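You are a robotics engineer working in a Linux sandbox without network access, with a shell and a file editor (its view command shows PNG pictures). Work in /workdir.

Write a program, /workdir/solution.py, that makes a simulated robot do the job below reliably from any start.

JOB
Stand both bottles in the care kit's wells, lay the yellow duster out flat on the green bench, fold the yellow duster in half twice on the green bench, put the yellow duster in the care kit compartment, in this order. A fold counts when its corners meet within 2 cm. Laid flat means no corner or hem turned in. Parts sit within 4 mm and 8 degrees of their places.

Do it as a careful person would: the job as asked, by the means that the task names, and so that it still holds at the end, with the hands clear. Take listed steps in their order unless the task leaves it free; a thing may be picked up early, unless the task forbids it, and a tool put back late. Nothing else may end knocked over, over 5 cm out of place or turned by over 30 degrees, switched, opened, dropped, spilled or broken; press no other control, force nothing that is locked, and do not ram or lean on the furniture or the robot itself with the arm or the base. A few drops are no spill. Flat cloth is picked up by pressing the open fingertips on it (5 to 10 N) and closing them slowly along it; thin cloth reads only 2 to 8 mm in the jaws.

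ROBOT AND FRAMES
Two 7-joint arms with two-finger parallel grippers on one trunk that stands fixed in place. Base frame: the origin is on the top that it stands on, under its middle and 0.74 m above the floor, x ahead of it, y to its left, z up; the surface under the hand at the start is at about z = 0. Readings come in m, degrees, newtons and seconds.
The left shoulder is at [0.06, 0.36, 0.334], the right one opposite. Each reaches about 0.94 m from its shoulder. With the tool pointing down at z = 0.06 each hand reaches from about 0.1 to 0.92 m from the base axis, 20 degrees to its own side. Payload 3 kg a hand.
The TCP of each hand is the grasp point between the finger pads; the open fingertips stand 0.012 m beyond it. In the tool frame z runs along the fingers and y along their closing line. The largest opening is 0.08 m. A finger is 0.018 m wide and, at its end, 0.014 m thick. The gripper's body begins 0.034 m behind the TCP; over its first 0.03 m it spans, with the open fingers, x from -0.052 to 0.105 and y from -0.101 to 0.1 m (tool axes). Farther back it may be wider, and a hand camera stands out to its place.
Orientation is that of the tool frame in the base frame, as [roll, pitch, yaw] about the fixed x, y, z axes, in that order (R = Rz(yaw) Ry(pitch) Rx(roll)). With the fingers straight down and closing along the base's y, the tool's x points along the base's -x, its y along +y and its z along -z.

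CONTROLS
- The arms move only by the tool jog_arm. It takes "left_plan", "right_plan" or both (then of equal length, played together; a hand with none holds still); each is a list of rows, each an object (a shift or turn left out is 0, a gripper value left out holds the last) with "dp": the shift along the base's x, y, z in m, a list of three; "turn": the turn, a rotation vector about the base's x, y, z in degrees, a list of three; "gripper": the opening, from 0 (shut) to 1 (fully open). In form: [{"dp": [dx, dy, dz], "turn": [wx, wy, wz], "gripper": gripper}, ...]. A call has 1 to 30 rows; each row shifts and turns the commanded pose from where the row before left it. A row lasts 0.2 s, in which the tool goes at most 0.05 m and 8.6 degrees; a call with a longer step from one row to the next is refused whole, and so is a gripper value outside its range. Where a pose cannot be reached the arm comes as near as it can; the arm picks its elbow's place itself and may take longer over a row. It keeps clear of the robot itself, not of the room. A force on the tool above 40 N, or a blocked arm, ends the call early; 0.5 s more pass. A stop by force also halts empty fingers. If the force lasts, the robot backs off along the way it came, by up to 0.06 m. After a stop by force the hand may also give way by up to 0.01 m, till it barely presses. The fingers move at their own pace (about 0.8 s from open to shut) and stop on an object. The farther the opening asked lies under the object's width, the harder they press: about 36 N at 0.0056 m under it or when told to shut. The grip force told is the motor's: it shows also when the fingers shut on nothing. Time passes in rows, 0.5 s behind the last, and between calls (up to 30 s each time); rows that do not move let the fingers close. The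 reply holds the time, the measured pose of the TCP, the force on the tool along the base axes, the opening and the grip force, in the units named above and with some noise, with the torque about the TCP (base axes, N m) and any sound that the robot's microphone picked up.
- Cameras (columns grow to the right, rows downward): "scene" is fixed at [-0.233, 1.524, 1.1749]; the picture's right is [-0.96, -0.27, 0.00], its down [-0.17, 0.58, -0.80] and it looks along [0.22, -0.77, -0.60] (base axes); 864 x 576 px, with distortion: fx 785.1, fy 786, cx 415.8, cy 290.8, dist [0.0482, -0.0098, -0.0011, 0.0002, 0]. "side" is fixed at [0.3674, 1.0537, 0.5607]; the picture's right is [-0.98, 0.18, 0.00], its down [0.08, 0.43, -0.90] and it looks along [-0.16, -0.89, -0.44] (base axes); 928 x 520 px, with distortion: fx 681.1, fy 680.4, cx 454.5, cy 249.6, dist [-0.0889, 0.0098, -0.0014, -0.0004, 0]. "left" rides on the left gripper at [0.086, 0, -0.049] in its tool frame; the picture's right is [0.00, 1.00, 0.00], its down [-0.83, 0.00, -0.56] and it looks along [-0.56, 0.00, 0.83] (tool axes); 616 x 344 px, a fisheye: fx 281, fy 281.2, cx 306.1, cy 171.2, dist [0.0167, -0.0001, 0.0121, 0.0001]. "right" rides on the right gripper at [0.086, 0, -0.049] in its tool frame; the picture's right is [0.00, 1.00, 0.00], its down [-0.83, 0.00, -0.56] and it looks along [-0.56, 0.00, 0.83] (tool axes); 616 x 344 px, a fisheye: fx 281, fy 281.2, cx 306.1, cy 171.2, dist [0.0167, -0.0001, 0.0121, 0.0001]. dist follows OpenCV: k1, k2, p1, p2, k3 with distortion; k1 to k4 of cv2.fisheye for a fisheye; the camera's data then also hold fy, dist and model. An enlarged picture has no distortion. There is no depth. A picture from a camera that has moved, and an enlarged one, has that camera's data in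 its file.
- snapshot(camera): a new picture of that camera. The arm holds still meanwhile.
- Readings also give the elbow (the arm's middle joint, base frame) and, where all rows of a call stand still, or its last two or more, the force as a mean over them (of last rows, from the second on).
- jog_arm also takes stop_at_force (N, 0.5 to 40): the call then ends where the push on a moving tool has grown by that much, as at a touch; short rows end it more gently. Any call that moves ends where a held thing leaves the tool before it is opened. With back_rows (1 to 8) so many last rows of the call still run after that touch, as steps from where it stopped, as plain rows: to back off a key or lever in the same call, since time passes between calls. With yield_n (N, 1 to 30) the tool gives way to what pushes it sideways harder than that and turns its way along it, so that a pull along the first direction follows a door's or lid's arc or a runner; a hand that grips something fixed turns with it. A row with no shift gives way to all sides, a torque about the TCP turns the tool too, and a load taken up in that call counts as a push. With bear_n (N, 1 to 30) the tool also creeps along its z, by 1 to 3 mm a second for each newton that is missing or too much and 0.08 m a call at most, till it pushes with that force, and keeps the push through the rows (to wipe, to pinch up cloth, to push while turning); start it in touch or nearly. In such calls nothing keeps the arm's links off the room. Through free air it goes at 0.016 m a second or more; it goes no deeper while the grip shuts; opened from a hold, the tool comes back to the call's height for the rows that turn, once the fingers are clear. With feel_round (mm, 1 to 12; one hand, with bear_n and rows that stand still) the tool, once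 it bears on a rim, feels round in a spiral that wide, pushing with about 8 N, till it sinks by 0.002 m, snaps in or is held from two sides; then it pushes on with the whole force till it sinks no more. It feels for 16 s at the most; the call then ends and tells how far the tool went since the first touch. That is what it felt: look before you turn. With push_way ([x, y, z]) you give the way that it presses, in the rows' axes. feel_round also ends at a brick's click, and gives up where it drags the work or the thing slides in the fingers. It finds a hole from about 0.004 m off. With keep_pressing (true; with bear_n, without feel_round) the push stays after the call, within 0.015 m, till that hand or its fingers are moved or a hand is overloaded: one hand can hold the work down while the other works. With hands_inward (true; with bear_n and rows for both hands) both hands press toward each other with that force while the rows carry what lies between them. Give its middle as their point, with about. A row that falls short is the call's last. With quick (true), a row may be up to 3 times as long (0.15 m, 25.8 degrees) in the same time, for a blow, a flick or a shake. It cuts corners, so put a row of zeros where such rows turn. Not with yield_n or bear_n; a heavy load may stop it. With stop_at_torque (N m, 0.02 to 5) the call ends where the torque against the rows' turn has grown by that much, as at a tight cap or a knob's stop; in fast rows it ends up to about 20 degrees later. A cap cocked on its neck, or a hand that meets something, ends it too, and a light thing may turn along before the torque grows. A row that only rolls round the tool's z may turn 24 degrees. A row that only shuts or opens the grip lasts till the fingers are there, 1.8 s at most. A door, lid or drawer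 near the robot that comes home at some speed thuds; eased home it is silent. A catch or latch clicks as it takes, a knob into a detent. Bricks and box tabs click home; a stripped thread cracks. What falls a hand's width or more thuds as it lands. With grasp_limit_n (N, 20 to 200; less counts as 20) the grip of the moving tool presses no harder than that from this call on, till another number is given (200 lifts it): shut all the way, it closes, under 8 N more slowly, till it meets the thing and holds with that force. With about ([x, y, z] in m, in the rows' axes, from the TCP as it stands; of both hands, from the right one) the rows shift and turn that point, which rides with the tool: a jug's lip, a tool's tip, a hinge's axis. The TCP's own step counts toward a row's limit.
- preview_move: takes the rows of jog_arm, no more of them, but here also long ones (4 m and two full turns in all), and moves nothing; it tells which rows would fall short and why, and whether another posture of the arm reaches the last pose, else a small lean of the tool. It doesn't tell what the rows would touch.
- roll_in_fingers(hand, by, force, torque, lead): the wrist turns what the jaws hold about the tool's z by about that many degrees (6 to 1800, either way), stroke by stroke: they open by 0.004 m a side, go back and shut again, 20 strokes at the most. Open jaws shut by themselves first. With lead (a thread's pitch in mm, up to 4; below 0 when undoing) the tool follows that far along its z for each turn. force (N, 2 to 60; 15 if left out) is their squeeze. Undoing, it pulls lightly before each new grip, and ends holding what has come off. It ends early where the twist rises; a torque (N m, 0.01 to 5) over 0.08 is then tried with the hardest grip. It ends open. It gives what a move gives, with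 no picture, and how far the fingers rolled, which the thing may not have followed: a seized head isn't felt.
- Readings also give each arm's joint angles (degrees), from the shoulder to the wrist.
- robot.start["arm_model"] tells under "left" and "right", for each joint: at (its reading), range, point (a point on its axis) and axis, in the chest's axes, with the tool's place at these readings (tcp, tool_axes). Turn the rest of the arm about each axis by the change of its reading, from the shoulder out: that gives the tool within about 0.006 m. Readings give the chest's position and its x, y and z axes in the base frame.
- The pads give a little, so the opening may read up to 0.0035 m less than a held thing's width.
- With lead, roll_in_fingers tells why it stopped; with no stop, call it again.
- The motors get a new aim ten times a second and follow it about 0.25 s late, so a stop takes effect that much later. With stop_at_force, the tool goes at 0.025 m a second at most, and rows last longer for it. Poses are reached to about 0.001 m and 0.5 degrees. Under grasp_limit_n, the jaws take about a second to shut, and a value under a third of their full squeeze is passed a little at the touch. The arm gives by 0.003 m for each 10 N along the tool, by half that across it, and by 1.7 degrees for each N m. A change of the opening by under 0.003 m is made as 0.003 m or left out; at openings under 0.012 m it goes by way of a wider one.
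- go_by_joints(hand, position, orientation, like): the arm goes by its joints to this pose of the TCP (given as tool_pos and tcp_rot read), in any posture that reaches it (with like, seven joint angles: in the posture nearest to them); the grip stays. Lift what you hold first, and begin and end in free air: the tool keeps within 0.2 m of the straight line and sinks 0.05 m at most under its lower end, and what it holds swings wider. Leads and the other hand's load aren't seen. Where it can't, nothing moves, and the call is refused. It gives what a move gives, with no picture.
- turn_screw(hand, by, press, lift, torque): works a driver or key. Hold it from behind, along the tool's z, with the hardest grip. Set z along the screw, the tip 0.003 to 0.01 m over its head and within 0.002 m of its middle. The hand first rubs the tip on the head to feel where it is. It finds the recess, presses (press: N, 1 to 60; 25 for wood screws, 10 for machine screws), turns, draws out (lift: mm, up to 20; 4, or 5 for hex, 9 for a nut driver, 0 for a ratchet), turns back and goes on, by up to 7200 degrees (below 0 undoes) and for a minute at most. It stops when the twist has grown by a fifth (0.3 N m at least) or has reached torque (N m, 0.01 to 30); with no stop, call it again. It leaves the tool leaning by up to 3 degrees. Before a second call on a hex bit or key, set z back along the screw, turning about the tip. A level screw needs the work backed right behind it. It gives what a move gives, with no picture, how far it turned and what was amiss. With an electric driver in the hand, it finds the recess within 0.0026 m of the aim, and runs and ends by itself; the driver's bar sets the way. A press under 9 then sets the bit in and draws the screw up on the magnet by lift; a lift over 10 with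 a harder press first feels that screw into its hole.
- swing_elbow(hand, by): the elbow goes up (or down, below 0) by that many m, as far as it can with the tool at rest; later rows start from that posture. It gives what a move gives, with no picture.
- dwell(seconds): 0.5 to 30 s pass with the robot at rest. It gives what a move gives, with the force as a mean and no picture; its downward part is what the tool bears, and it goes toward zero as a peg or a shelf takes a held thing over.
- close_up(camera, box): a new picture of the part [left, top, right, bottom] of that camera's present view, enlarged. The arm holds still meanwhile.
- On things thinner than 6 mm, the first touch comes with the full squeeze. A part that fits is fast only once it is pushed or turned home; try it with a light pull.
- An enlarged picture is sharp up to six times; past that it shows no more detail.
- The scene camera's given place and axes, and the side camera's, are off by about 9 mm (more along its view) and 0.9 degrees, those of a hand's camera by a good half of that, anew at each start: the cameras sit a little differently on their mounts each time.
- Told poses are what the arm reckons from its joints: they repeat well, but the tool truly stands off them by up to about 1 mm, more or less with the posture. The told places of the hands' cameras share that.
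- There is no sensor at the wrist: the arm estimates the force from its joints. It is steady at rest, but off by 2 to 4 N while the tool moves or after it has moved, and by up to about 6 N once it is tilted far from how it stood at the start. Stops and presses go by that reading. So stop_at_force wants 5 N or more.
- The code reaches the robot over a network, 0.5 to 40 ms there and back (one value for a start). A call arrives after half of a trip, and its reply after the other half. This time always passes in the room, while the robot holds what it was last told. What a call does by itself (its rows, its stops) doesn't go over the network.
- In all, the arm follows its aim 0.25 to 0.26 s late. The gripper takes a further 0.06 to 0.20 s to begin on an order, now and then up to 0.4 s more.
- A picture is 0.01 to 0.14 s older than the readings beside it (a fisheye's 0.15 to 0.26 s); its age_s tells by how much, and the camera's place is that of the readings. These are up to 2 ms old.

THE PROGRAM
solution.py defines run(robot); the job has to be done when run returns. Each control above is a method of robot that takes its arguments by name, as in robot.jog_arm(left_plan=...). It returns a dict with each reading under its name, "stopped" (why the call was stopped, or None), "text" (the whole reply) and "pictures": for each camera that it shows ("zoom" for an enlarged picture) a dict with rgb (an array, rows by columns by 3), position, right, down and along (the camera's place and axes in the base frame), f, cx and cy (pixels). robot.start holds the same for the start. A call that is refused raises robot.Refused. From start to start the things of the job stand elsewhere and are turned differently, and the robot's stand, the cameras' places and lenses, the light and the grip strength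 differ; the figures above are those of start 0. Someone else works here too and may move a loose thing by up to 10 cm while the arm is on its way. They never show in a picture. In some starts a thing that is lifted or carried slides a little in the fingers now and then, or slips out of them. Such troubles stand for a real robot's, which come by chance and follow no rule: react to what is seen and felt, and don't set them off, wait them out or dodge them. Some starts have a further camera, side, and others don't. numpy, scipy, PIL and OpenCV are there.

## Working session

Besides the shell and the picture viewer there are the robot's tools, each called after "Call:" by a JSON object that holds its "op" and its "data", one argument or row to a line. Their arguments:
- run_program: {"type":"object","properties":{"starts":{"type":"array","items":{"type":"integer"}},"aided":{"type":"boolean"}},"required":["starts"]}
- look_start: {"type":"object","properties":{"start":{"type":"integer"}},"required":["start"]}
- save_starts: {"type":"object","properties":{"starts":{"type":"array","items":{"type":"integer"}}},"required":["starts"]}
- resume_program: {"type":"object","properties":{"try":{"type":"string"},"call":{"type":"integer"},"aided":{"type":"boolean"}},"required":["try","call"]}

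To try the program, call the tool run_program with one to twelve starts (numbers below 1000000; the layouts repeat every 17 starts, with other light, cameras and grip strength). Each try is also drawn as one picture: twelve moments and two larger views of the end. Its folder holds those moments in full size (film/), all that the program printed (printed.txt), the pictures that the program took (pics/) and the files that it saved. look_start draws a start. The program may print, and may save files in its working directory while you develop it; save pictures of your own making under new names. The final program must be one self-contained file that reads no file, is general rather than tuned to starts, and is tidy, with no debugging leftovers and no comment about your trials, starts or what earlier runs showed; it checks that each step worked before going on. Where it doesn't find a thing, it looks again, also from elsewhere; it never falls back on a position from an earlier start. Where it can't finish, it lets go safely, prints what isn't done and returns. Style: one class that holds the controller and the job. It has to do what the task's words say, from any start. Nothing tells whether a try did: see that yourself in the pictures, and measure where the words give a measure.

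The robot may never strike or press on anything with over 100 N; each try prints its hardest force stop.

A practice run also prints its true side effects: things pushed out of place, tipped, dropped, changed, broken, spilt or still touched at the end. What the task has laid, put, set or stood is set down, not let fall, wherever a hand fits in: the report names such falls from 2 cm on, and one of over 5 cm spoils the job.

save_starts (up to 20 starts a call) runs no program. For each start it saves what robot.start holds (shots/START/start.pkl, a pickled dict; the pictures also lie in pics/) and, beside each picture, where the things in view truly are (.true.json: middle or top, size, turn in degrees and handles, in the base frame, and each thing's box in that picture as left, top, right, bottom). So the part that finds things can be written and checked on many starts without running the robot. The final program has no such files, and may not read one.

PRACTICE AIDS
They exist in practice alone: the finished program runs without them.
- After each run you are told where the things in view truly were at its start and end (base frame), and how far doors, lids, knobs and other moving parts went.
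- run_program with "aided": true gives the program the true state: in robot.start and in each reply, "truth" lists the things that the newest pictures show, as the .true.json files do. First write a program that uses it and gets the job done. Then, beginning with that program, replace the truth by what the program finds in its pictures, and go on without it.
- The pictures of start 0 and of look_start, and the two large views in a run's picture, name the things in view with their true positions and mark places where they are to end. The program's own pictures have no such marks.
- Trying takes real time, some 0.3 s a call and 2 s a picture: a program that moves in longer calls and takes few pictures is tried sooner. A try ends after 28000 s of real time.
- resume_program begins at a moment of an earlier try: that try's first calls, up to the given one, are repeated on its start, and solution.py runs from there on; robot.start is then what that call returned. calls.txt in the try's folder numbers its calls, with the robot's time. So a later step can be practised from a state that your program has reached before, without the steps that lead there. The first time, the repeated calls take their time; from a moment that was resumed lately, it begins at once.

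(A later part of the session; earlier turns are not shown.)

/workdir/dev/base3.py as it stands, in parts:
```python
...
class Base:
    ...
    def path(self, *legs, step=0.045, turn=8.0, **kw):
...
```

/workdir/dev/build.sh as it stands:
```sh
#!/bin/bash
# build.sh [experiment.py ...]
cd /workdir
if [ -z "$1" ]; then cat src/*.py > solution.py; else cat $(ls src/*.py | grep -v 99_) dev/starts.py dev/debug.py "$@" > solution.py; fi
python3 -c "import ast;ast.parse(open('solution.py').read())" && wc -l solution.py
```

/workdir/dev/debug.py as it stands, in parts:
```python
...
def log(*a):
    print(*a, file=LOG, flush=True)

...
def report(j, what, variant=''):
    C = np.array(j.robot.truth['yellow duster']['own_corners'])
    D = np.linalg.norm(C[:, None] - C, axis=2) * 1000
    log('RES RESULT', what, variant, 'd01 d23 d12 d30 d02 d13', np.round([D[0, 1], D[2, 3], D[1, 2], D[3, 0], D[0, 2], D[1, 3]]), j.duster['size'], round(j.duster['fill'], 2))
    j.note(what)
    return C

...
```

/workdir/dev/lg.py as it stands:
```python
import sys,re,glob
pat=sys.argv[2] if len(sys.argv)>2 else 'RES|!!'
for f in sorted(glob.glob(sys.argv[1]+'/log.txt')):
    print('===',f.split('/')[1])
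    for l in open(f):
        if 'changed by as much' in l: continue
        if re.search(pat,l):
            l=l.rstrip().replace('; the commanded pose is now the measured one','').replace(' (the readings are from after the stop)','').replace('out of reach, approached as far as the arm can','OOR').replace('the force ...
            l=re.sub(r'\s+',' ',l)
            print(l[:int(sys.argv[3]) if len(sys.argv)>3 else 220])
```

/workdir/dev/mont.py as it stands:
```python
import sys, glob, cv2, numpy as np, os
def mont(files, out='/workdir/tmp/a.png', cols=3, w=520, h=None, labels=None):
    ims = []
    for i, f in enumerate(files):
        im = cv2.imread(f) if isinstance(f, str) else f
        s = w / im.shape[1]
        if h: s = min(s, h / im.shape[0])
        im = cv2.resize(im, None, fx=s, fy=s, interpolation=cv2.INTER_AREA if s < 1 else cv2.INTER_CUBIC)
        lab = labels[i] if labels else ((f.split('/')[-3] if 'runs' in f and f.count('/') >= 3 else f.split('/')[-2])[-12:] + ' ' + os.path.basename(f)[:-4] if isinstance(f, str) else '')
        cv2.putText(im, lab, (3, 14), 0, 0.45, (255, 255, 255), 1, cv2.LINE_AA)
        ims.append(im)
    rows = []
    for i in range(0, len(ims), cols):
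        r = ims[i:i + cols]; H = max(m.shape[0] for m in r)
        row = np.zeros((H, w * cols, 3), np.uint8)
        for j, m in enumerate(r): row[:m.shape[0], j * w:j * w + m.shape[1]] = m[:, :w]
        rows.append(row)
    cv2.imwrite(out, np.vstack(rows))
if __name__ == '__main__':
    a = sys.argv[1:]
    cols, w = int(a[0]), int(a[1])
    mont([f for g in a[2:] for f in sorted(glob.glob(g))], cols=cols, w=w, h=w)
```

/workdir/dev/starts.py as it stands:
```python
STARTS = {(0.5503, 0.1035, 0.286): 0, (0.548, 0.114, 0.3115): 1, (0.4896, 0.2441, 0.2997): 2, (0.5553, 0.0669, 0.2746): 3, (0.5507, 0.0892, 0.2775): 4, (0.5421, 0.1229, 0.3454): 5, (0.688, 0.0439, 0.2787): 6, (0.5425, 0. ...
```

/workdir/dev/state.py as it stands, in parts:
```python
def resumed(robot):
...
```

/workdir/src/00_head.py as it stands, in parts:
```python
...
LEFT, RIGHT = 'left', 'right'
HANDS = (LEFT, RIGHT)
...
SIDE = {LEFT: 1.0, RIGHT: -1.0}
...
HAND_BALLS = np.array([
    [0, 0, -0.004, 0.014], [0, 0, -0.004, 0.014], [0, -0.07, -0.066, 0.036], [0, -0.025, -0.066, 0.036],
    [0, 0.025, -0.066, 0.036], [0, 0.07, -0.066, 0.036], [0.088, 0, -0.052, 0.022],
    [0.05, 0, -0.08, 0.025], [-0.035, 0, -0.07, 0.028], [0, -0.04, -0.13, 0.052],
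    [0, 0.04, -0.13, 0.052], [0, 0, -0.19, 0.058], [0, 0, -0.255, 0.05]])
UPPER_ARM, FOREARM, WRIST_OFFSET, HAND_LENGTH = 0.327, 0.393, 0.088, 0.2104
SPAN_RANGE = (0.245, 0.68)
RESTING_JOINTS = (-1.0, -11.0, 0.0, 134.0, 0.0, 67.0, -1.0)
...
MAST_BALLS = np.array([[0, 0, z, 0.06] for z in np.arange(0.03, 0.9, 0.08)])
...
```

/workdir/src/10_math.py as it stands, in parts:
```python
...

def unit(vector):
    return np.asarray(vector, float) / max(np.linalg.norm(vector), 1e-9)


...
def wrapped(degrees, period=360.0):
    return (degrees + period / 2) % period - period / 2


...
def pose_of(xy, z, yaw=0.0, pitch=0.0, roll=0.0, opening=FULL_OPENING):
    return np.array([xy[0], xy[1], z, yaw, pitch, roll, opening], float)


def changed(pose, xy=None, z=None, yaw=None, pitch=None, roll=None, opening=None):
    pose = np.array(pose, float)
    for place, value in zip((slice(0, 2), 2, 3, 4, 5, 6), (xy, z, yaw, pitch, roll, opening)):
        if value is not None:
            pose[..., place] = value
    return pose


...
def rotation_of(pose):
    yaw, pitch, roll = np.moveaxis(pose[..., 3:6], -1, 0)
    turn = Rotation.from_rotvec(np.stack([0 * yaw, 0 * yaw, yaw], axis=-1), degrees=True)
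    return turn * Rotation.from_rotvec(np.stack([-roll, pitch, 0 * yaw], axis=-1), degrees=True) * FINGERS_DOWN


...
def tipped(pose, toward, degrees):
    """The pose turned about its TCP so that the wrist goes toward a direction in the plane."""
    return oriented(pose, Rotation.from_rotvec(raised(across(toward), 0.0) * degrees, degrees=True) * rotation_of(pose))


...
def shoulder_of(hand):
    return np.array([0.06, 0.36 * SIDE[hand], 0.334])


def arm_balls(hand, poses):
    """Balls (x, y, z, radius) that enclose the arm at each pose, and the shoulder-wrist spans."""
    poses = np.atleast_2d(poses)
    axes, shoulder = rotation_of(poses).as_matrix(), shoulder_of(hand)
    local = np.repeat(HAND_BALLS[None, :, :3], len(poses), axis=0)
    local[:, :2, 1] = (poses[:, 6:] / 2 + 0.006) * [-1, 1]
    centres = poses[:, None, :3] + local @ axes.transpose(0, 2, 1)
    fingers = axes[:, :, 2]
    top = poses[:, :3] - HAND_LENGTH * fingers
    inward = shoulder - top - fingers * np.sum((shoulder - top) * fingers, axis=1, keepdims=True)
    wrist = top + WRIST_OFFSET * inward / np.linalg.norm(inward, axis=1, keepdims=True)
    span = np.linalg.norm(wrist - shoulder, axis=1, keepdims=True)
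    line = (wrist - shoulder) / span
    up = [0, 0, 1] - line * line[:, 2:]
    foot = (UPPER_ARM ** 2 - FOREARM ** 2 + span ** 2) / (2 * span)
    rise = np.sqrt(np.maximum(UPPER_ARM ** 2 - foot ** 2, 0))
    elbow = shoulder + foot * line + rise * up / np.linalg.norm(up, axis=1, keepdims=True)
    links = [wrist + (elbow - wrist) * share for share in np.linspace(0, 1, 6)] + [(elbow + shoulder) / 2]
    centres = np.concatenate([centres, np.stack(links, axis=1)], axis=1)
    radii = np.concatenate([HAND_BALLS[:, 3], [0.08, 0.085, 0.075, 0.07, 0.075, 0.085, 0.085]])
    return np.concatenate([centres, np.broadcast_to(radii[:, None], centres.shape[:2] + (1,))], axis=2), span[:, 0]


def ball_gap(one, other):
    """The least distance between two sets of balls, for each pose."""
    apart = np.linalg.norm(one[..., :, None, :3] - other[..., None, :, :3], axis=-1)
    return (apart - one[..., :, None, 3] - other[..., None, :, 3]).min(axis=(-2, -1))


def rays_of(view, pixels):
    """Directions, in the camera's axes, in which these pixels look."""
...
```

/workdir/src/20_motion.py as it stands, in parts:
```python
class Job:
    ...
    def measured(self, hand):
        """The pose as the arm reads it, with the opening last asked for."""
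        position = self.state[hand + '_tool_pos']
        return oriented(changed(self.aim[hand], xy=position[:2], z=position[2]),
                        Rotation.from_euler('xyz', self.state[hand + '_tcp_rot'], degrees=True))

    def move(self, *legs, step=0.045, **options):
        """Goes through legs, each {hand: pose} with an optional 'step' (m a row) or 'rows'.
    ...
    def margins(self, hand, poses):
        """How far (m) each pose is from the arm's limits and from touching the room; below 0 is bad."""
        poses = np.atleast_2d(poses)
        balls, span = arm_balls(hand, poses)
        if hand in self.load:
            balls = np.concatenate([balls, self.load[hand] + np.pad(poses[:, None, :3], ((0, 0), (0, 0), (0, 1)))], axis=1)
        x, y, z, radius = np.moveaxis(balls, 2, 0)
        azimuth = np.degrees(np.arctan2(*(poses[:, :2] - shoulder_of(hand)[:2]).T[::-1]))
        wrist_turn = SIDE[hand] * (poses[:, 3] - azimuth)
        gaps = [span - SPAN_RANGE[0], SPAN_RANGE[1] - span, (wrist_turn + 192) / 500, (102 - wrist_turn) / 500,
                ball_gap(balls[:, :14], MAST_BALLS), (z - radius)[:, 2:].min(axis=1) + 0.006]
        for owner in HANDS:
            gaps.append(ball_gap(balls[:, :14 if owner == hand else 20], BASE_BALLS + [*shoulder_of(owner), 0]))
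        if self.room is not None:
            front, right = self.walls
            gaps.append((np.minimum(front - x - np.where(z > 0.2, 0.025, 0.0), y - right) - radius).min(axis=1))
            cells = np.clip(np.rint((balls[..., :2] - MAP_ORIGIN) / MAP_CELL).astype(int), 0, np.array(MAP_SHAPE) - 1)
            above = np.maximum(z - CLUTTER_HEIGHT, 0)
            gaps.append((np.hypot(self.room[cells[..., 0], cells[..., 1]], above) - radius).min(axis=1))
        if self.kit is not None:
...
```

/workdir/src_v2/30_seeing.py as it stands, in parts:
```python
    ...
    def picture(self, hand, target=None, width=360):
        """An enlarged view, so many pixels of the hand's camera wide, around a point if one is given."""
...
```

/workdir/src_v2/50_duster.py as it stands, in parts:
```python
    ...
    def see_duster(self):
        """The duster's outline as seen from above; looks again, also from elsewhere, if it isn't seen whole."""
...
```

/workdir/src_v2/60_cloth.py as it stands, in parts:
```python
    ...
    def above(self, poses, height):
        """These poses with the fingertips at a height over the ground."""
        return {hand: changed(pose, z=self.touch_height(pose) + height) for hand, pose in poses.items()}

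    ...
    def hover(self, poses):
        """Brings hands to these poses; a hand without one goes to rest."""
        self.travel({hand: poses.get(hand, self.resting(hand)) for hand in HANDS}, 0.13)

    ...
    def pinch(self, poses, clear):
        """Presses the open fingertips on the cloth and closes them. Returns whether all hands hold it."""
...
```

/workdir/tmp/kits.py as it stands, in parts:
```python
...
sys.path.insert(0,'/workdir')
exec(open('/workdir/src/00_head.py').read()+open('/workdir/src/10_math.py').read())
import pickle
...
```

```bash
cd /workdir; python3 - <<'E'
s=open('src/10_math.py').read()
s=s.replace('''def unit(vector):
    return np.asarray(vector, float) / max(np.linalg.norm(vector), 1e-9)
''','''def unit(vectors):
    return np.asarray(vectors, float) / np.maximum(np.linalg.norm(vectors, axis=-1, keepdims=True), 1e-9)


def dot(one, other):
    return np.sum(one * other, axis=-1)


def angle_between(one, other):
    return np.degrees(np.arccos(np.clip(dot(one, other), -1, 1)))
''')
a=s.index("def arm_balls"); b=s.index("def ball_gap")
s=s[:a]+'''def arm_balls(hand, poses):
    """Balls (x, y, z, radius) that enclose the arm at each pose, and how far (about m) its joints are from trouble."""
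    poses = np.atleast_2d(poses)
    axes, shoulder = rotation_of(poses).as_matrix(), shoulder_of(hand)
    local = np.repeat(HAND_BALLS[None, :, :3], len(poses), axis=0)
    local[:, :2, 1] = (poses[:, 6:] / 2 + 0.006) * [-1, 1]
    centres = poses[:, None, :3] + local @ axes.transpose(0, 2, 1)
    fingers = axes[:, :, 2]
    top = poses[:, :3] - HAND_LENGTH * fingers
    forearm = unit(top - shoulder - [0, 0, UPPER_ARM])
    for _ in range(3):
        hinge = unit(np.cross(forearm, fingers))
        wrist = top + WRIST_OFFSET * np.cross(hinge, fingers)
        span, line = np.linalg.norm(wrist - shoulder, axis=1, keepdims=True), unit(wrist - shoulder)
        normal = unit(np.cross([0, 0, 1], line))
        foot = (UPPER_ARM ** 2 - FOREARM ** 2 + span ** 2) / (2 * span)
        elbow = shoulder + foot * line + np.sqrt(np.maximum(UPPER_ARM ** 2 - foot ** 2, 0)) * np.cross(line, normal)
        forearm = unit(wrist - elbow + FOREARM_KINK * np.cross(normal, wrist - elbow))
    links = [wrist + (elbow - wrist) * share for share in np.linspace(0, 1, 6)] + [(elbow + shoulder) / 2]
    centres = np.concatenate([centres, np.stack(links, axis=1)], axis=1)
    radii = np.concatenate([HAND_BALLS[:, 3], [0.08, 0.085, 0.075, 0.07, 0.075, 0.085, 0.085]])
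    rough = poses[:, 3] - np.degrees(np.arctan2(line[:, 1], line[:, 0]))
    turn = np.degrees(np.arctan2(dot(hinge, -axes[:, :, 0]), dot(hinge, axes[:, :, 1])))
    turn, bend = SIDE[hand] * (rough + wrapped(-turn - rough)), angle_between(forearm, fingers)
    degrees = np.min([turn + 195, 105 - turn, bend - 14, 165 - bend, 115 - angle_between(hinge, normal)], axis=0)
    slack = np.min([span[:, 0] - SPAN_RANGE[0], SPAN_RANGE[1] - span[:, 0], degrees / 500], axis=0)
    return np.concatenate([centres, np.broadcast_to(radii[:, None], centres.shape[:2] + (1,))], axis=2), slack


'''+s[b:]
open('src/10_math.py','w').write(s)
s=open('src/00_head.py').read()
s=s.replace("SPAN_RANGE = (0.245, 0.68)","FOREARM_KINK, SPAN_RANGE = 0.215, (0.245, 0.68)")
open('src/00_head.py','w').write(s)
s=open('src/20_motion.py').read()
s=s.replace("balls, span = arm_balls(hand, poses)","balls, slack = arm_balls(hand, poses)")
a=s.index("        azimuth = np.degrees"); b=s.index("        for owner in HANDS:")
s=s[:a]+"        gaps = [slack, ball_gap(balls[:, :14], MAST_BALLS), (z - radius)[:, 2:].min(axis=1) + 0.006]\n"+s[b:]
open('src/20_motion.py','w').write(s)
E
cat > tmp/t1.py <<'E'
import sys; sys.path.insert(0,'/workdir')
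src=open('/workdir/solution.py').read().replace("    slack = np.min([span","    print(' q5,q6,q7',np.round([angle_between(hinge,normal),bend,SIDE[hand]*turn]).T.tolist(), 'elbow', elbow.round(3).tolist())\n    slack = np.min([span")
exec(src)
arm_balls(LEFT,pose_of((0.5503,0.1035),0.286,0)); print('true 0.5 55.3 28  [0.1522, 0.3141, 0.6438]')
arm_balls(RIGHT,pose_of((0.4963,-0.3611),0.2897,0)); print('true 0 53.2 0 [0.051, -0.3599, 0.661]')
for h,p in ((LEFT,pose_of((0.4,0.099),0.017,-90,-20)),(RIGHT,pose_of((0.4,-0.023),0.017,90,-20))):
    arm_balls(h,p)
    for x,z,t in ((0.3,0.16,0),(0.3,0.14,80),(0.35,0.105,80),(0.4,0.06,45),(0.47,0.026,0)):
        q=tipped(changed(p,xy=(x,p[1]),z=z),np.array([1,0]),t); print(q.round(2),arm_balls(h,q)[1])
E
dev/build.sh; python3 tmp/t1.py
```

```text
1348 solution.py
 q5,q6,q7 [[0.0, 56.0, -28.0]] elbow [[0.15, 0.313, 0.645]]
true 0.5 55.3 28  [0.1522, 0.3141, 0.6438]
 q5,q6,q7 [[0.0, 54.0, -0.0]] elbow [[0.05, -0.36, 0.661]]
true 0 53.2 0 [0.051, -0.3599, 0.661]
 q5,q6,q7 [[69.0, 16.0, 116.0]] elbow [[0.211, 0.23, 0.593]]
 q5,q6,q7 [[44.0, 17.0, 82.0]] elbow [[0.053, 0.368, 0.661]]
[ 3.0e-01  1.0e-01  1.6e-01 -9.0e+01 -2.0e+01 -0.0e+00  8.0e-02] [-0.01016688]
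 q5,q6,q7 [[43.0, 98.0, 77.0]] elbow [[0.262, 0.277, 0.577]]
[ 3.000e-01  1.000e-01  1.400e-01 -7.317e+01 -4.850e+00  8.046e+01
  8.000e-02] [0.05546282]
 q5,q6,q7 [[41.0, 100.0, 77.0]] elbow [[0.301, 0.271, 0.536]]
[ 3.500e-01  1.000e-01  1.000e-01 -7.317e+01 -4.850e+00  8.046e+01
  8.000e-02] [0.05592815]
 q5,q6,q7 [[40.0, 66.0, 88.0]] elbow [[0.261, 0.27, 0.576]]
[ 4.000e-01  1.000e-01  6.000e-02 -8.165e+01 -1.565e+01  4.576e+01
  8.000e-02] [0.03474949]
 q5,q6,q7 [[58.0, 17.0, 111.0]] elbow [[0.237, 0.242, 0.583]]
[ 4.7e-01  1.0e-01  3.0e-02 -9.0e+01 -2.0e+01 -0.0e+00  8.0e-02] [-0.01159148]
 q5,q6,q7 [[59.0, 14.0, -98.0]] elbow [[0.206, -0.2, 0.579]]
 q5,q6,q7 [[40.0, 14.0, -70.0]] elbow [[0.084, -0.324, 0.658]]
[ 3.0e-01 -2.0e-02  1.6e-01  9.0e+01 -2.0e+01  0.0e+00  8.0e-02] [-7.35095475e-05]
 q5,q6,q7 [[50.0, 97.0, -73.0]] elbow [[0.261, -0.243, 0.564]]
[ 3.000e-01 -2.000e-02  1.400e-01  7.317e+01 -4.850e+00 -8.046e+01
  8.000e-02] [0.0644083]
 q5,q6,q7 [[48.0, 99.0, -72.0]] elbow [[0.297, -0.236, 0.522]]
[ 3.500e-01 -2.000e-02  1.000e-01  7.317e+01 -4.850e+00 -8.046e+01
  8.000e-02] [0.0650146]
 q5,q6,q7 [[44.0, 66.0, -83.0]] elbow [[0.261, -0.237, 0.561]]
[ 4.000e-01 -2.000e-02  6.000e-02  8.165e+01 -1.565e+01 -4.576e+01
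  8.000e-02] [0.0446228]
 q5,q6,q7 [[53.0, 16.0, -99.0]] elbow [[0.233, -0.211, 0.568]]
[ 4.7e-01 -2.0e-02  3.0e-02  9.0e+01 -2.0e+01  0.0e+00  8.0e-02] [0.00346385]
```

```bash
cd /workdir; sed -i 's/SIDE\[hand\] \* (rough + wrapped(-turn - rough))/SIDE[hand] * (rough + wrapped(turn - rough))/' src/10_math.py
cat > dev/e_study.py <<'E'

def variant():
    import os, re
    return int(re.search(r'(\d+)_start', os.getcwd()).group(1)) if re.search(r'(\d+)_start', os.getcwd()) else 0

def side(j, tag, save=True, hand=RIGHT):
    j.peeks = getattr(j, 'peeks', 0) + 1
    j.move({h: j.aim[h] for h in HANDS}, {'rows': 1})
    p = j.measured(hand); q = p[:3].copy(); q[2] = q[2] / 2
    v = j.picture(hand, q, 330)
    if save: cv2.imwrite(f'g{j.peeks:03d}_{tag}.jpg', v['rgb'][..., ::-1])
    C = np.array(j.robot.truth['yellow duster']['own_corners'])
    D = np.linalg.norm(C[:, None] - C, axis=2).max()
    log('RES side', tag, np.round((C - [p[0], p[1], 0]) * 1000).astype(int).tolist(), round(D * 1000), p[:3], [j.state[h + '_opening'] for h in HANDS], [np.round(j.state[h + '_joint angles'])[[2, 4, 5]] for h in HANDS], round(time.time() - j.robot.t0))

def run(robot):
    j = resumed(robot); j.peeking = False
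    V = [dict(p0=-20, p1=-20, top=80), dict(p0=-30, p1=-20, top=80), dict(p0=-30, p1=-20, top=0)][(variant() - 29) % 3]
    log('RES variant', V)
    d = j.see_duster()
    inset, w = 0.024, 0.076
    f = d['frame']; x = f[:, 0].mean(); y0, y1 = np.sort(f[:, 1])[:2].mean(), np.sort(f[:, 1])[2:].mean(); L = d['size'][1]
    poses = {LEFT: pose_of((x, y1 - 0.016), 0.014, -90, V['p0'], 0, w), RIGHT: pose_of((x, y0 + inset), 0.014, 90, V['p0'], 0, w)}
    j.hover(j.above(poses, 0.05))
    j.pinch(poses, 0.016)
    j.move({h: j.aim[h] for h in HANDS}, {'rows': 3})
    side(j, 'pinched')
    Lh = (L - w) / 2 + 0.016
    F = np.array([1.0, 0])
    def at(dx, z, tip=0, pitch=V['p1']):
        return {h: tipped(changed(p, xy=p[:2] + [dx, 0], z=z, opening=0.0, pitch=pitch), F, min(tip, V['top'])) for h, p in poses.items()}
    j.move(at(0, 0.04, 0, V['p0']), at(-0.01, 0.09, 10), at(-0.03, Lh + 0.015, 30), step=0.012)
    side(j, 'hang')
    j.move(at(-0.06, Lh + 0.015, 55), at(-0.09, Lh + 0.015, 80), step=0.02)
    side(j, 'rolled')
    drop = 0.02 * V['top'] / 80
    j.move(at(-0.08, Lh - drop, 80), at(-0.05, Lh - drop - 0.018, 80), at(-0.02, 0.085, 62), at(0.02, 0.06, 45), at(0.06, 0.038, 25), at(0.085, 0.028, 12), step=0.025)
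    side(j, 'laid')
    low = at(0.085, 0.026, 12)
    j.move(at(0.09, 0.024, 0))
    ends = {h: j.aim[h] for h in HANDS}
    j.move(*({h: changed(p, xy=p[:2] + F * ahead, opening=o) for h, p in ends.items()} for ahead, o in ((0.008, 0.02), (0.018, 0.04), (0.028, 0.056))), {'rows': 2},
           {**{h: changed(p, xy=p[:2] + F * 0.04, z=p[2] + 0.003, opening=0.056) for h, p in ends.items()}, 'step': 0.01})
    side(j, 'opened')
    j.move({h: changed(j.aim[h], z=0.12) for h in HANDS})
    j.duster_place = np.array([x + 0.04, (y0 + y1) / 2])
    j.see_duster()
    report(j, 'F2')
E
dev/build.sh dev/state.py dev/e_study.py; ls runs | tail -3; tail -3 runs/028_start13/calls.txt | cut -c1-200; grep -n "getcwd\|cwd" -r dev src | head
```

```text
1512 solution.py
026_start13
027_start13
028_start13
269 441.6 s jog_arm
270 441.6 s close_up
271 442.8 s jog_arm
dev/e_study.py:4:    return int(re.search(r'(\d+)_start', os.getcwd()).group(1)) if re.search(r'(\d+)_start', os.getcwd()) else 0
```

Call:
{"op": "resume_program", "data": {
  "try": "022_start13",
  "call": 202,
  "aided": true
}}

```text
start 13: the program ran to its end; ended at 394 s after 28 calls; force stops 0; side effects: none; picture: runs/029_start13/film.png
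truly, at the start (base frame, m): wooden care kit middle [0.302, -0.543, 0.015], turned -167.0 degrees; white polish bottle middle [0.425, -0.246, 0.057], turned 151.0 degrees; yellow oil bottle middle [0.258, -0.317, 0.049], turned -66.0 degrees; yellow duster middle [0.426, 0.201, 0.023], its own corners [[0.376, 0.192, 0.001], [0.466, 0.11, 0.001], [0.397, 0.157, 0.022], [0.382, 0.324, 0.001]], 18% lying open; green bench top [0.338, -0.09, 0.0], turned 90.0 degrees; care kit compartment top [0.333, -0.536, 0.005], turned -167.0 degrees; hand brush middle [0.67, -0.11, 0.039], turned -86.0 degrees; small enamel tin middle [0.675, 0.3, 0.036], turned -120.0 degrees; wood stain tin middle [0.66, 0.41, 0.059], turned -80.0 degrees
truly, at the end (base frame, m): wooden care kit middle [0.304, -0.544, 0.015], turned -167.0 degrees; white polish bottle middle [0.217, -0.612, 0.062], turned 151.0 degrees; yellow oil bottle middle [0.196, -0.52, 0.054], turned -76.0 degrees; yellow duster middle [0.454, 0.029, 0.007], its own corners [[0.387, -0.05, 0.003], [0.375, -0.034, 0.004], [0.376, -0.043, 0.007], [0.392, -0.044, 0.001]], 25% lying open; green bench top [0.338, -0.09, 0.0], turned 90.0 degrees; care kit compartment top [0.335, -0.537, 0.005], turned -167.0 degrees; hand brush middle [0.67, -0.11, 0.039], turned -86.0 degrees
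```

```bash
cd /workdir; python3 dev/lg.py 'runs/029_start*' 'RES|!!|truth' 260; python3 dev/mont.py 3 520 'runs/029_start13/g*.jpg' 'runs/029_start13/n*.jpg'
```

```text
=== 029_start13
 truth [[0.56, -0.038, 0.001], [0.242, -0.039, 0.001], [0.241, -0.042, 0.005], [0.556, -0.043, 0.001]] open 0.52 top 0.014 sides [0.318 0.005 0.315 0.006]
RES variant {'p0': -20, 'p1': -20, 'top': 80}
RES pinch 0 {'left': (0.0037, 31.6, ([ 0.399, 0.1 , -90. , -20. , 0.076])), 'right': (0.0044, 45.3, ([ 0.399, -0.024, 90. , -20. , 0.076]))}
 truth [[0.526, -0.042, 0.001], [0.279, -0.041, 0.001], [0.277, -0.042, 0.005], [0.524, -0.043, 0.003]] open 0.41 top 0.034 sides [0.247 0.005 0.247 0.003]
RES side pinched [[126, -19, 1], [-121, -18, 1], [-123, -19, 5], [124, -20, 3]] 249 [ 0.4 -0.023 0.017] [0.0037, 0.0044] [([38., 9., -8.]), ([16., 79., 6.])] 47
 truth [[0.364, -0.043, 0.014], [0.349, -0.038, 0.016], [0.342, -0.042, 0.022], [0.371, -0.039, 0.018]] open 0.07 top 0.17 sides [0.016 0.01 0.029 0.009]
RES side hang [[-6, -19, 14], [-21, -14, 16], [-28, -18, 22], [1, -15, 18]] 29 [ 0.37 -0.024 0.154] [0.0037, 0.0044] [([79., 22., 49.]), ([ 3., 43., 54.])] 72
 truth [[0.292, -0.045, 0.027], [0.279, -0.035, 0.029], [0.274, -0.042, 0.043], [0.293, -0.038, 0.024]] open 0.11 top 0.159 sides [0.017 0.016 0.027 0.008]
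RES side rolled [[-18, -21, 27], [-31, -11, 29], [-36, -18, 43], [-17, -14, 24]] 27 [ 0.31 -0.024 0.154] [0.0037, 0.0041] [([55., 20., 83.]), ([ 2., 49., 98.])] 87
 truth [[0.37, -0.045, 0.003], [0.358, -0.029, 0.003], [0.357, -0.04, 0.005], [0.373, -0.039, 0.001]] open 0.23 top 0.045 sides [0.02 0.011 0.017 0.007]
RES side laid [[-115, -22, 3], [-127, -6, 3], [-128, -16, 5], [-112, -16, 1]] 20 [ 0.485 -0.024 0.028] [0.0037, 0.0039] [([42., -7., 21.]), ([-0., 50., 31.])] 110
 truth [[0.387, -0.05, 0.003], [0.375, -0.034, 0.004], [0.376, -0.043, 0.006], [0.392, -0.044, 0.001]] open 0.25 top 0.029 sides [0.02 0.009 0.017 0.008]
RES side opened [[-142, -26, 3], [-154, -10, 4], [-153, -19, 6], [-137, -20, 1]] 20 [ 0.529 -0.024 0.026] [0.0559, 0.0564] [([ 35., -12., 10.]), ([-0., 56., 20.])] 132
 truth [[0.387, -0.05, 0.003], [0.375, -0.034, 0.004], [0.376, -0.043, 0.007], [0.392, -0.044, 0.001]] open 0.25 top 0.029 sides [0.02 0.01 0.017 0.008]
RES RESULT F2 d01 d23 d12 d30 d02 d13 [20. 17. 10. 8. 14. 20.] [0.161 0.163] 0.95
RES note 1 F2 0 0.278 0.25 call 28 rt 143
```

View /workdir/tmp/a.png

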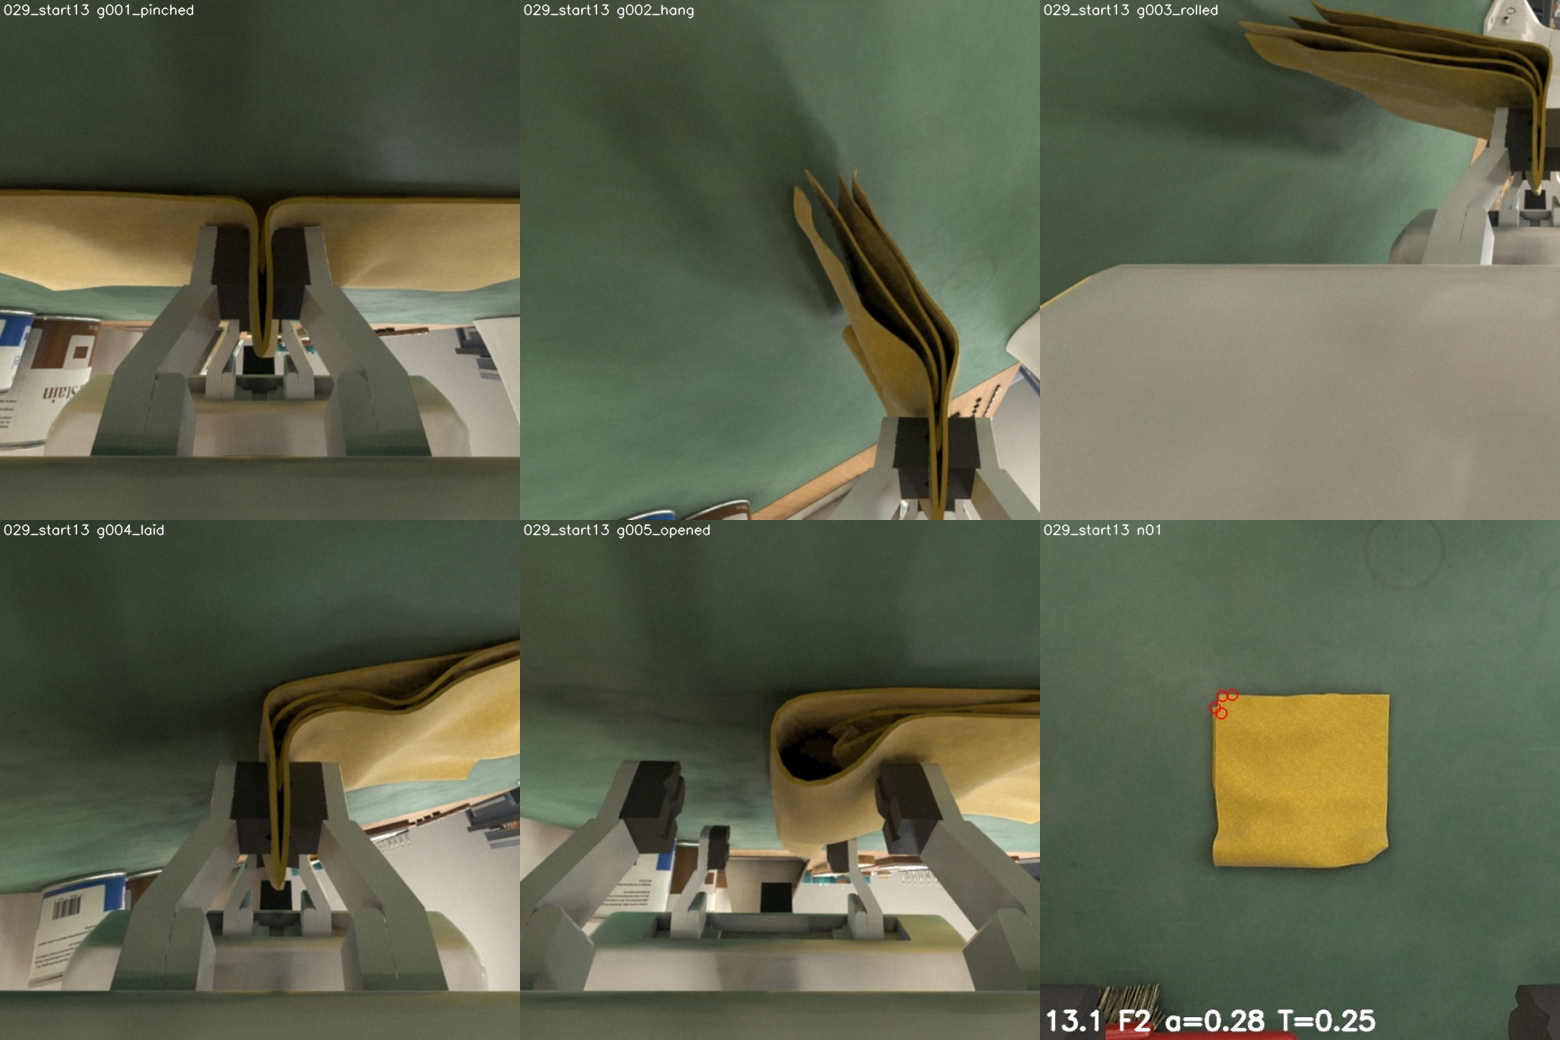

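```bash
cd /workdir; python3 - <<'E'
s=open('dev/e_study.py').read()
a=s.index("def run(robot)")
s=s[:a]+'''def run(robot):
    j = resumed(robot); j.peeking = False
    V = [dict(p0=-20, p1=-20, b=0.005, st=0.0), dict(p0=-28, p1=-20, b=0.005, st=0.0), dict(p0=-20, p1=-20, b=0.007, st=0.003)][(variant() - 30) % 3]
    log('RES variant', V)
    d = j.see_duster()
    inset, w = 0.022, 0.078
    f = d['frame']; x = f[:, 0].mean(); y0, y1 = np.sort(f[:, 1])[:2].mean(), np.sort(f[:, 1])[2:].mean(); L = d['size'][1]
    x -= V['b']
    poses = {LEFT: pose_of((x, y1 - 0.016), 0.014, -90, V['p0'], 0, w), RIGHT: pose_of((x, y0 + inset), 0.014, 90, V['p0'], 0, w)}
    j.hover(j.above(poses, 0.05))
    j.pinch(poses, 0.016)
    j.move({h: j.aim[h] for h in HANDS}, {'rows': 3})
    side(j, 'pinched')
    Lh = (L - w) / 2 + 0.016
    F = np.array([1.0, 0])
    def at(dx, z, tip=27, pitch=V['p1'], st=V['st']):
        return {h: tipped(changed(p, xy=p[:2] + [dx, SIDE[h] * st / 2], z=z, opening=0.0, pitch=pitch), F, tip) for h, p in poses.items()}
    j.move(at(0, 0.04, 0, V['p0'], 0), at(-0.01, 0.09, 10, st=0), at(-0.04, Lh + 0.02), step=0.012)
    side(j, 'hang')
    j.move(at(-0.07, Lh + 0.015), at(-0.06, Lh), at(-0.03, Lh - 0.018), at(0.01, Lh - 0.05), at(0.07, 0.045), at(0.095, 0.038), step=0.025)
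    side(j, 'laid')
    ends = {h: j.aim[h] for h in HANDS}
    j.move({h: changed(p, opening=0.024) for h, p in ends.items()}, {'rows': 2},
           {**{h: changed(p, xy=p[:2] + F * 0.045, z=p[2], opening=0.024) for h, p in ends.items()}, 'step': 0.01})
    side(j, 'opened')
    j.move({h: tipped(changed(j.aim[h], z=0.12), F, -20) for h in HANDS})
    j.duster_place = np.array([x + 0.04, (y0 + y1) / 2])
    j.see_duster()
    report(j, 'F2')
'''
open('dev/e_study.py','w').write(s)
E
dev/build.sh dev/state.py dev/e_study.py
```

```text
1508 solution.py
```

Call:
{"op": "resume_program", "data": {
  "try": "022_start13",
  "call": 202,
  "aided": true
}}

```text
start 13: the program ran to its end; ended at 392 s after 24 calls; force stops 0; side effects: none; picture: runs/030_start13/film.png
truly, at the start (base frame, m): wooden care kit middle [0.302, -0.543, 0.015], turned -167.0 degrees; white polish bottle middle [0.425, -0.246, 0.057], turned 151.0 degrees; yellow oil bottle middle [0.258, -0.317, 0.049], turned -66.0 degrees; yellow duster middle [0.426, 0.201, 0.023], its own corners [[0.376, 0.192, 0.001], [0.466, 0.11, 0.001], [0.397, 0.157, 0.022], [0.382, 0.324, 0.001]], 18% lying open; green bench top [0.338, -0.09, 0.0], turned 90.0 degrees; care kit compartment top [0.333, -0.536, 0.005], turned -167.0 degrees; hand brush middle [0.67, -0.11, 0.039], turned -86.0 degrees; small enamel tin middle [0.675, 0.3, 0.036], turned -120.0 degrees; wood stain tin middle [0.66, 0.41, 0.059], turned -80.0 degrees
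truly, at the end (base frame, m): wooden care kit middle [0.304, -0.544, 0.015], turned -167.0 degrees; white polish bottle middle [0.217, -0.612, 0.062], turned 151.0 degrees; yellow oil bottle middle [0.196, -0.52, 0.054], turned -76.0 degrees; yellow duster middle [0.444, 0.03, 0.005], its own corners [[0.372, -0.048, 0.001], [0.366, -0.041, 0.002], [0.37, -0.046, 0.006], [0.391, -0.05, 0.001]], 27% lying open; green bench top [0.338, -0.09, 0.0], turned 90.0 degrees; care kit compartment top [0.335, -0.537, 0.005], turned -167.0 degrees; hand brush middle [0.671, -0.11, 0.039], turned -87.0 degrees
```

Call:
{"op": "resume_program", "data": {
  "try": "022_start13",
  "call": 202,
  "aided": true
}}

```text
start 13: the program crashed; ended at 384 s after 22 calls; force stops 0; side effects: none; picture: runs/031_start13/film.png
truly, at the start (base frame, m): wooden care kit middle [0.302, -0.543, 0.015], turned -167.0 degrees; white polish bottle middle [0.425, -0.246, 0.057], turned 151.0 degrees; yellow oil bottle middle [0.258, -0.317, 0.049], turned -66.0 degrees; yellow duster middle [0.426, 0.201, 0.023], its own corners [[0.376, 0.192, 0.001], [0.466, 0.11, 0.001], [0.397, 0.157, 0.022], [0.382, 0.324, 0.001]], 18% lying open; green bench top [0.338, -0.09, 0.0], turned 90.0 degrees; care kit compartment top [0.333, -0.536, 0.005], turned -167.0 degrees; hand brush middle [0.67, -0.11, 0.039], turned -86.0 degrees; small enamel tin middle [0.675, 0.3, 0.036], turned -120.0 degrees; wood stain tin middle [0.66, 0.41, 0.059], turned -80.0 degrees
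truly, at the end (base frame, m): wooden care kit middle [0.304, -0.544, 0.015], turned -167.0 degrees; white polish bottle middle [0.217, -0.612, 0.062], turned 151.0 degrees; yellow oil bottle middle [0.196, -0.52, 0.054], turned -76.0 degrees; yellow duster middle [0.365, 0.031, 0.014], its own corners [[0.405, -0.059, 0.001], [0.303, -0.044, 0.001], [0.304, -0.046, 0.005], [0.402, -0.057, 0.003]], 23% lying open; green bench top [0.338, -0.09, 0.0], turned 90.0 degrees; care kit compartment top [0.335, -0.537, 0.005], turned -167.0 degrees; hand brush middle [0.67, -0.11, 0.039], turned -86.0 degrees; small enamel tin middle [0.675, 0.3, 0.036], turned -120.0 degrees; wood stain tin middle [0.66, 0.41, 0.059], turned -80.0 degrees
Traceback (most recent call last):
  File "solution.py", line 1507, in run
    j.see_duster()
    ~~~~~~~~~~~~^^
  File "solution.py", line 920, in see_duster
    view = self.look_at(hand, raised(target, 0.0), 0.46 + 0.03 * min(attempt, 2), 0, 310 + 16 * min(attempt, 2))
  File "solution.py", line 799, in look_at
    self.travel({hand: poses[np.argmin(cost)], **aside})
    ~~~~~~~~~~~^^^^^^^^^^^^^^^^^^^^^^^^^^^^^^^^^^^^^^^^^
  File "solution.py", line 413, in travel
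    raise Trouble('a move fell short: ' + str(self.state['stopped'] or 'out of reach'))
<run_path>.Trouble: a move fell short: out of reach
```

Call:
{"op": "resume_program", "data": {
  "try": "022_start13",
  "call": 202,
  "aided": true
}}

```text
start 13: the program ran to its end; ended at 391 s after 24 calls; force stops 0; side effects: none; picture: runs/032_start13/film.png
truly, at the start (base frame, m): wooden care kit middle [0.302, -0.543, 0.015], turned -167.0 degrees; white polish bottle middle [0.425, -0.246, 0.057], turned 151.0 degrees; yellow oil bottle middle [0.258, -0.317, 0.049], turned -66.0 degrees; yellow duster middle [0.426, 0.201, 0.023], its own corners [[0.376, 0.192, 0.001], [0.466, 0.11, 0.001], [0.397, 0.157, 0.022], [0.382, 0.324, 0.001]], 18% lying open; green bench top [0.338, -0.09, 0.0], turned 90.0 degrees; care kit compartment top [0.333, -0.536, 0.005], turned -167.0 degrees; hand brush middle [0.67, -0.11, 0.039], turned -86.0 degrees; small enamel tin middle [0.675, 0.3, 0.036], turned -120.0 degrees; wood stain tin middle [0.66, 0.41, 0.059], turned -80.0 degrees
truly, at the end (base frame, m): wooden care kit middle [0.304, -0.544, 0.015], turned -167.0 degrees; white polish bottle middle [0.217, -0.612, 0.062], turned 151.0 degrees; yellow oil bottle middle [0.196, -0.52, 0.054], turned -76.0 degrees; yellow duster middle [0.432, 0.028, 0.008], its own corners [[0.35, -0.055, 0.001], [0.365, -0.041, 0.004], [0.363, -0.043, 0.009], [0.373, -0.06, 0.001]], 25% lying open; green bench top [0.338, -0.09, 0.0], turned 90.0 degrees; care kit compartment top [0.335, -0.537, 0.005], turned -167.0 degrees; hand brush middle [0.67, -0.11, 0.039], turned -86.0 degrees
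```

```bash
cd /workdir; python3 dev/lg.py 'runs/03[012]_start*' 'RES|!!' 200; python3 dev/mont.py 5 380 'runs/030_start13/[gn]*.jpg' 'runs/031_start13/[gn]*.jpg' 'runs/032_start13/[gn]*.jpg'
```

```text
=== 030_start13
RES variant {'p0': -20, 'p1': -20, 'b': 0.005, 'st': 0.0}
RES pinch 0 {'left': (0.0039, 44.5, ([ 0.394, 0.099, -90. , -20. , 0.078])), 'right': (0.0062, 32.4, ([ 0.394, -0.027, 90. , -20. , 0.078]))}
RES side pinched [[124, -21, 1], [-122, -13, 1], [-121, -15, 5], [123, -19, 3]] 246 [ 0.395 -0.027 0.017] [0.0039, 0.0062] [([36., 2., -9.]), ([15., 83., 6.])] 56
RES side hang [[-3, -19, 20], [-20, -10, 20], [-27, -18, 29], [8, -11, 23]] 36 [ 0.354 -0.027 0.16 ] [0.0039, 0.0055] [([92., 13., 42.]), ([ 2., 44., 50.])] 86
RES side laid [[-118, -21, 1], [-124, -15, 2], [-120, -21, 6], [-98, -23, 1]] 27 [ 0.489 -0.027 0.039] [0.0039, 0.0055] [([45., -4., 41.]), ([-2., 43., 51.])] 109
RES side opened [[-162, -21, 1], [-168, -14, 2], [-164, -19, 6], [-143, -23, 1]] 27 [ 0.534 -0.027 0.038] [0.0237, 0.0237] [([43., -5., 46.]), ([-2., 40., 56.])] 119
RES RESULT F2 d01 d23 d12 d30 d02 d13 [ 9. 22. 8. 19. 6. 27.] [0.164 0.165] 0.94
RES note 1 F2 0 0.282 0.27 call 24 rt 128
=== 031_start13
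RES variant {'p0': -28, 'p1': -20, 'b': 0.005, 'st': 0.0}
RES pinch 0 {'left': (0.0039, 44.9, ([ 0.395, 0.098, -90. , -28. , 0.078])), 'right': (0.0035, 44.5, ([ 0.395, -0.027, 90. , -28. , 0.078]))}
RES side pinched [[122, -20, 1], [-119, -14, 1], [-119, -15, 5], [122, -18, 3]] 241 [ 0.395 -0.027 0.018] [0.0039, 0.0035] [([ 16., 101., 16.]), ([ 3., 102., 18.])] 45
 !! None ['left hand OOR: row 9 (row 9: joint 6, 7 at its end (1 is at the shoulder); short by 0.011 m and 3.0 degrees)'] q=[-22.8, 47.2, 62.7, 123.5, 144.5, -32.9, -208.5] [47.7, 12.7, -3.6, 143.0, 5
RES side hang [[76, -25, 1], [-80, -18, 1], [-81, -20, 3], [73, -24, 3]] 157 [ 0.379 -0.026 0.099] [0.0039, 0.0035] [([ 63., 144., -33.]), ([-4., 54., 30.])] 67
 !! None ['left hand OOR: row 1 (row 1: joint 6, 7 at its end (1 is at the shoulder); short by 0.018 m and 4.0 degrees)'] q=[-23.2, 47.0, 63.2, 124.0, 145.0, -32.9, -208.1] [47.7, 9.8, -4.2, 144.0, 50
RES side laid [[39, -40, 1], [-66, -21, 1], [-68, -24, 3], [38, -38, 3]] 108 [ 0.366 -0.026 0.113] [0.0039, 0.0035] [([ 63., 145., -33.]), ([-4., 50., 34.])] 74
 !! None ['left hand OOR: row 5 (row 5: joint 6, 7 at its end (1 is at the shoulder); short by 0.011 m and 1.0 degrees)'] q=[-23.1, 47.2, 62.7, 123.3, 144.2, -32.9, -207.7] [46.5, 11.4, -5.0, 141.5, 4
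RES side opened [[21, -31, 1], [-81, -16, 1], [-80, -18, 5], [18, -29, 3]] 103 [ 0.384 -0.028 0.113] [0.0239, 0.0244] [([ 63., 144., -33.]), ([-5., 49., 36.])] 84
 !! None ['left hand OOR: row 4 (row 4: joint 5, 6 at its end (1 is at the shoulder); short by 0.029 m and 6.0 degrees)'] q=[-2.8, 15.0, 46.2, 121.0, 164.8, -32.9, -204.7] [42.3, -7.3, -5.3, 157.4, 14
=== 032_start13
RES variant {'p0': -20, 'p1': -20, 'b': 0.007, 'st': 0.003}
RES pinch 0 {'left': (0.0035, 45.0, ([ 0.393, 0.1 , -90. , -20. , 0.078])), 'right': (0.0062, 24.6, ([ 0.393, -0.026, 90. , -20. , 0.078]))}
RES side pinched [[134, -32, 1], [-118, -21, 1], [-119, -23, 5], [122, -36, 1]] 253 [ 0.393 -0.026 0.017] [0.0035, 0.0062] [([41., 18., -9.]), ([14., 83., 6.])] 49
RES side hang [[-14, -27, 2], [-18, -7, 17], [-33, -8, 25], [9, -26, 21]] 46 [ 0.353 -0.027 0.158] [0.0035, 0.0053] [([80., 45., 56.]), ([ 2., 44., 50.])] 70
RES side laid [[-137, -28, 1], [-122, -14, 4], [-124, -16, 9], [-114, -33, 1]] 24 [ 0.487 -0.027 0.037] [0.0035, 0.0053] [([41., 4., 42.]), ([-2., 43., 50.])] 88
RES side opened [[-182, -28, 1], [-167, -14, 4], [-169, -16, 9], [-159, -33, 1]] 24 [ 0.532 -0.027 0.037] [0.0244, 0.0242] [([39., 2., 47.]), ([-2., 40., 55.])] 96
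RES RESULT F2 d01 d23 d12 d30 d02 d13 [21. 21. 6. 24. 19. 21.] [0.164 0.171] 0.88
RES note 1 F2 0 0.273 0.25 call 24 rt 102
```

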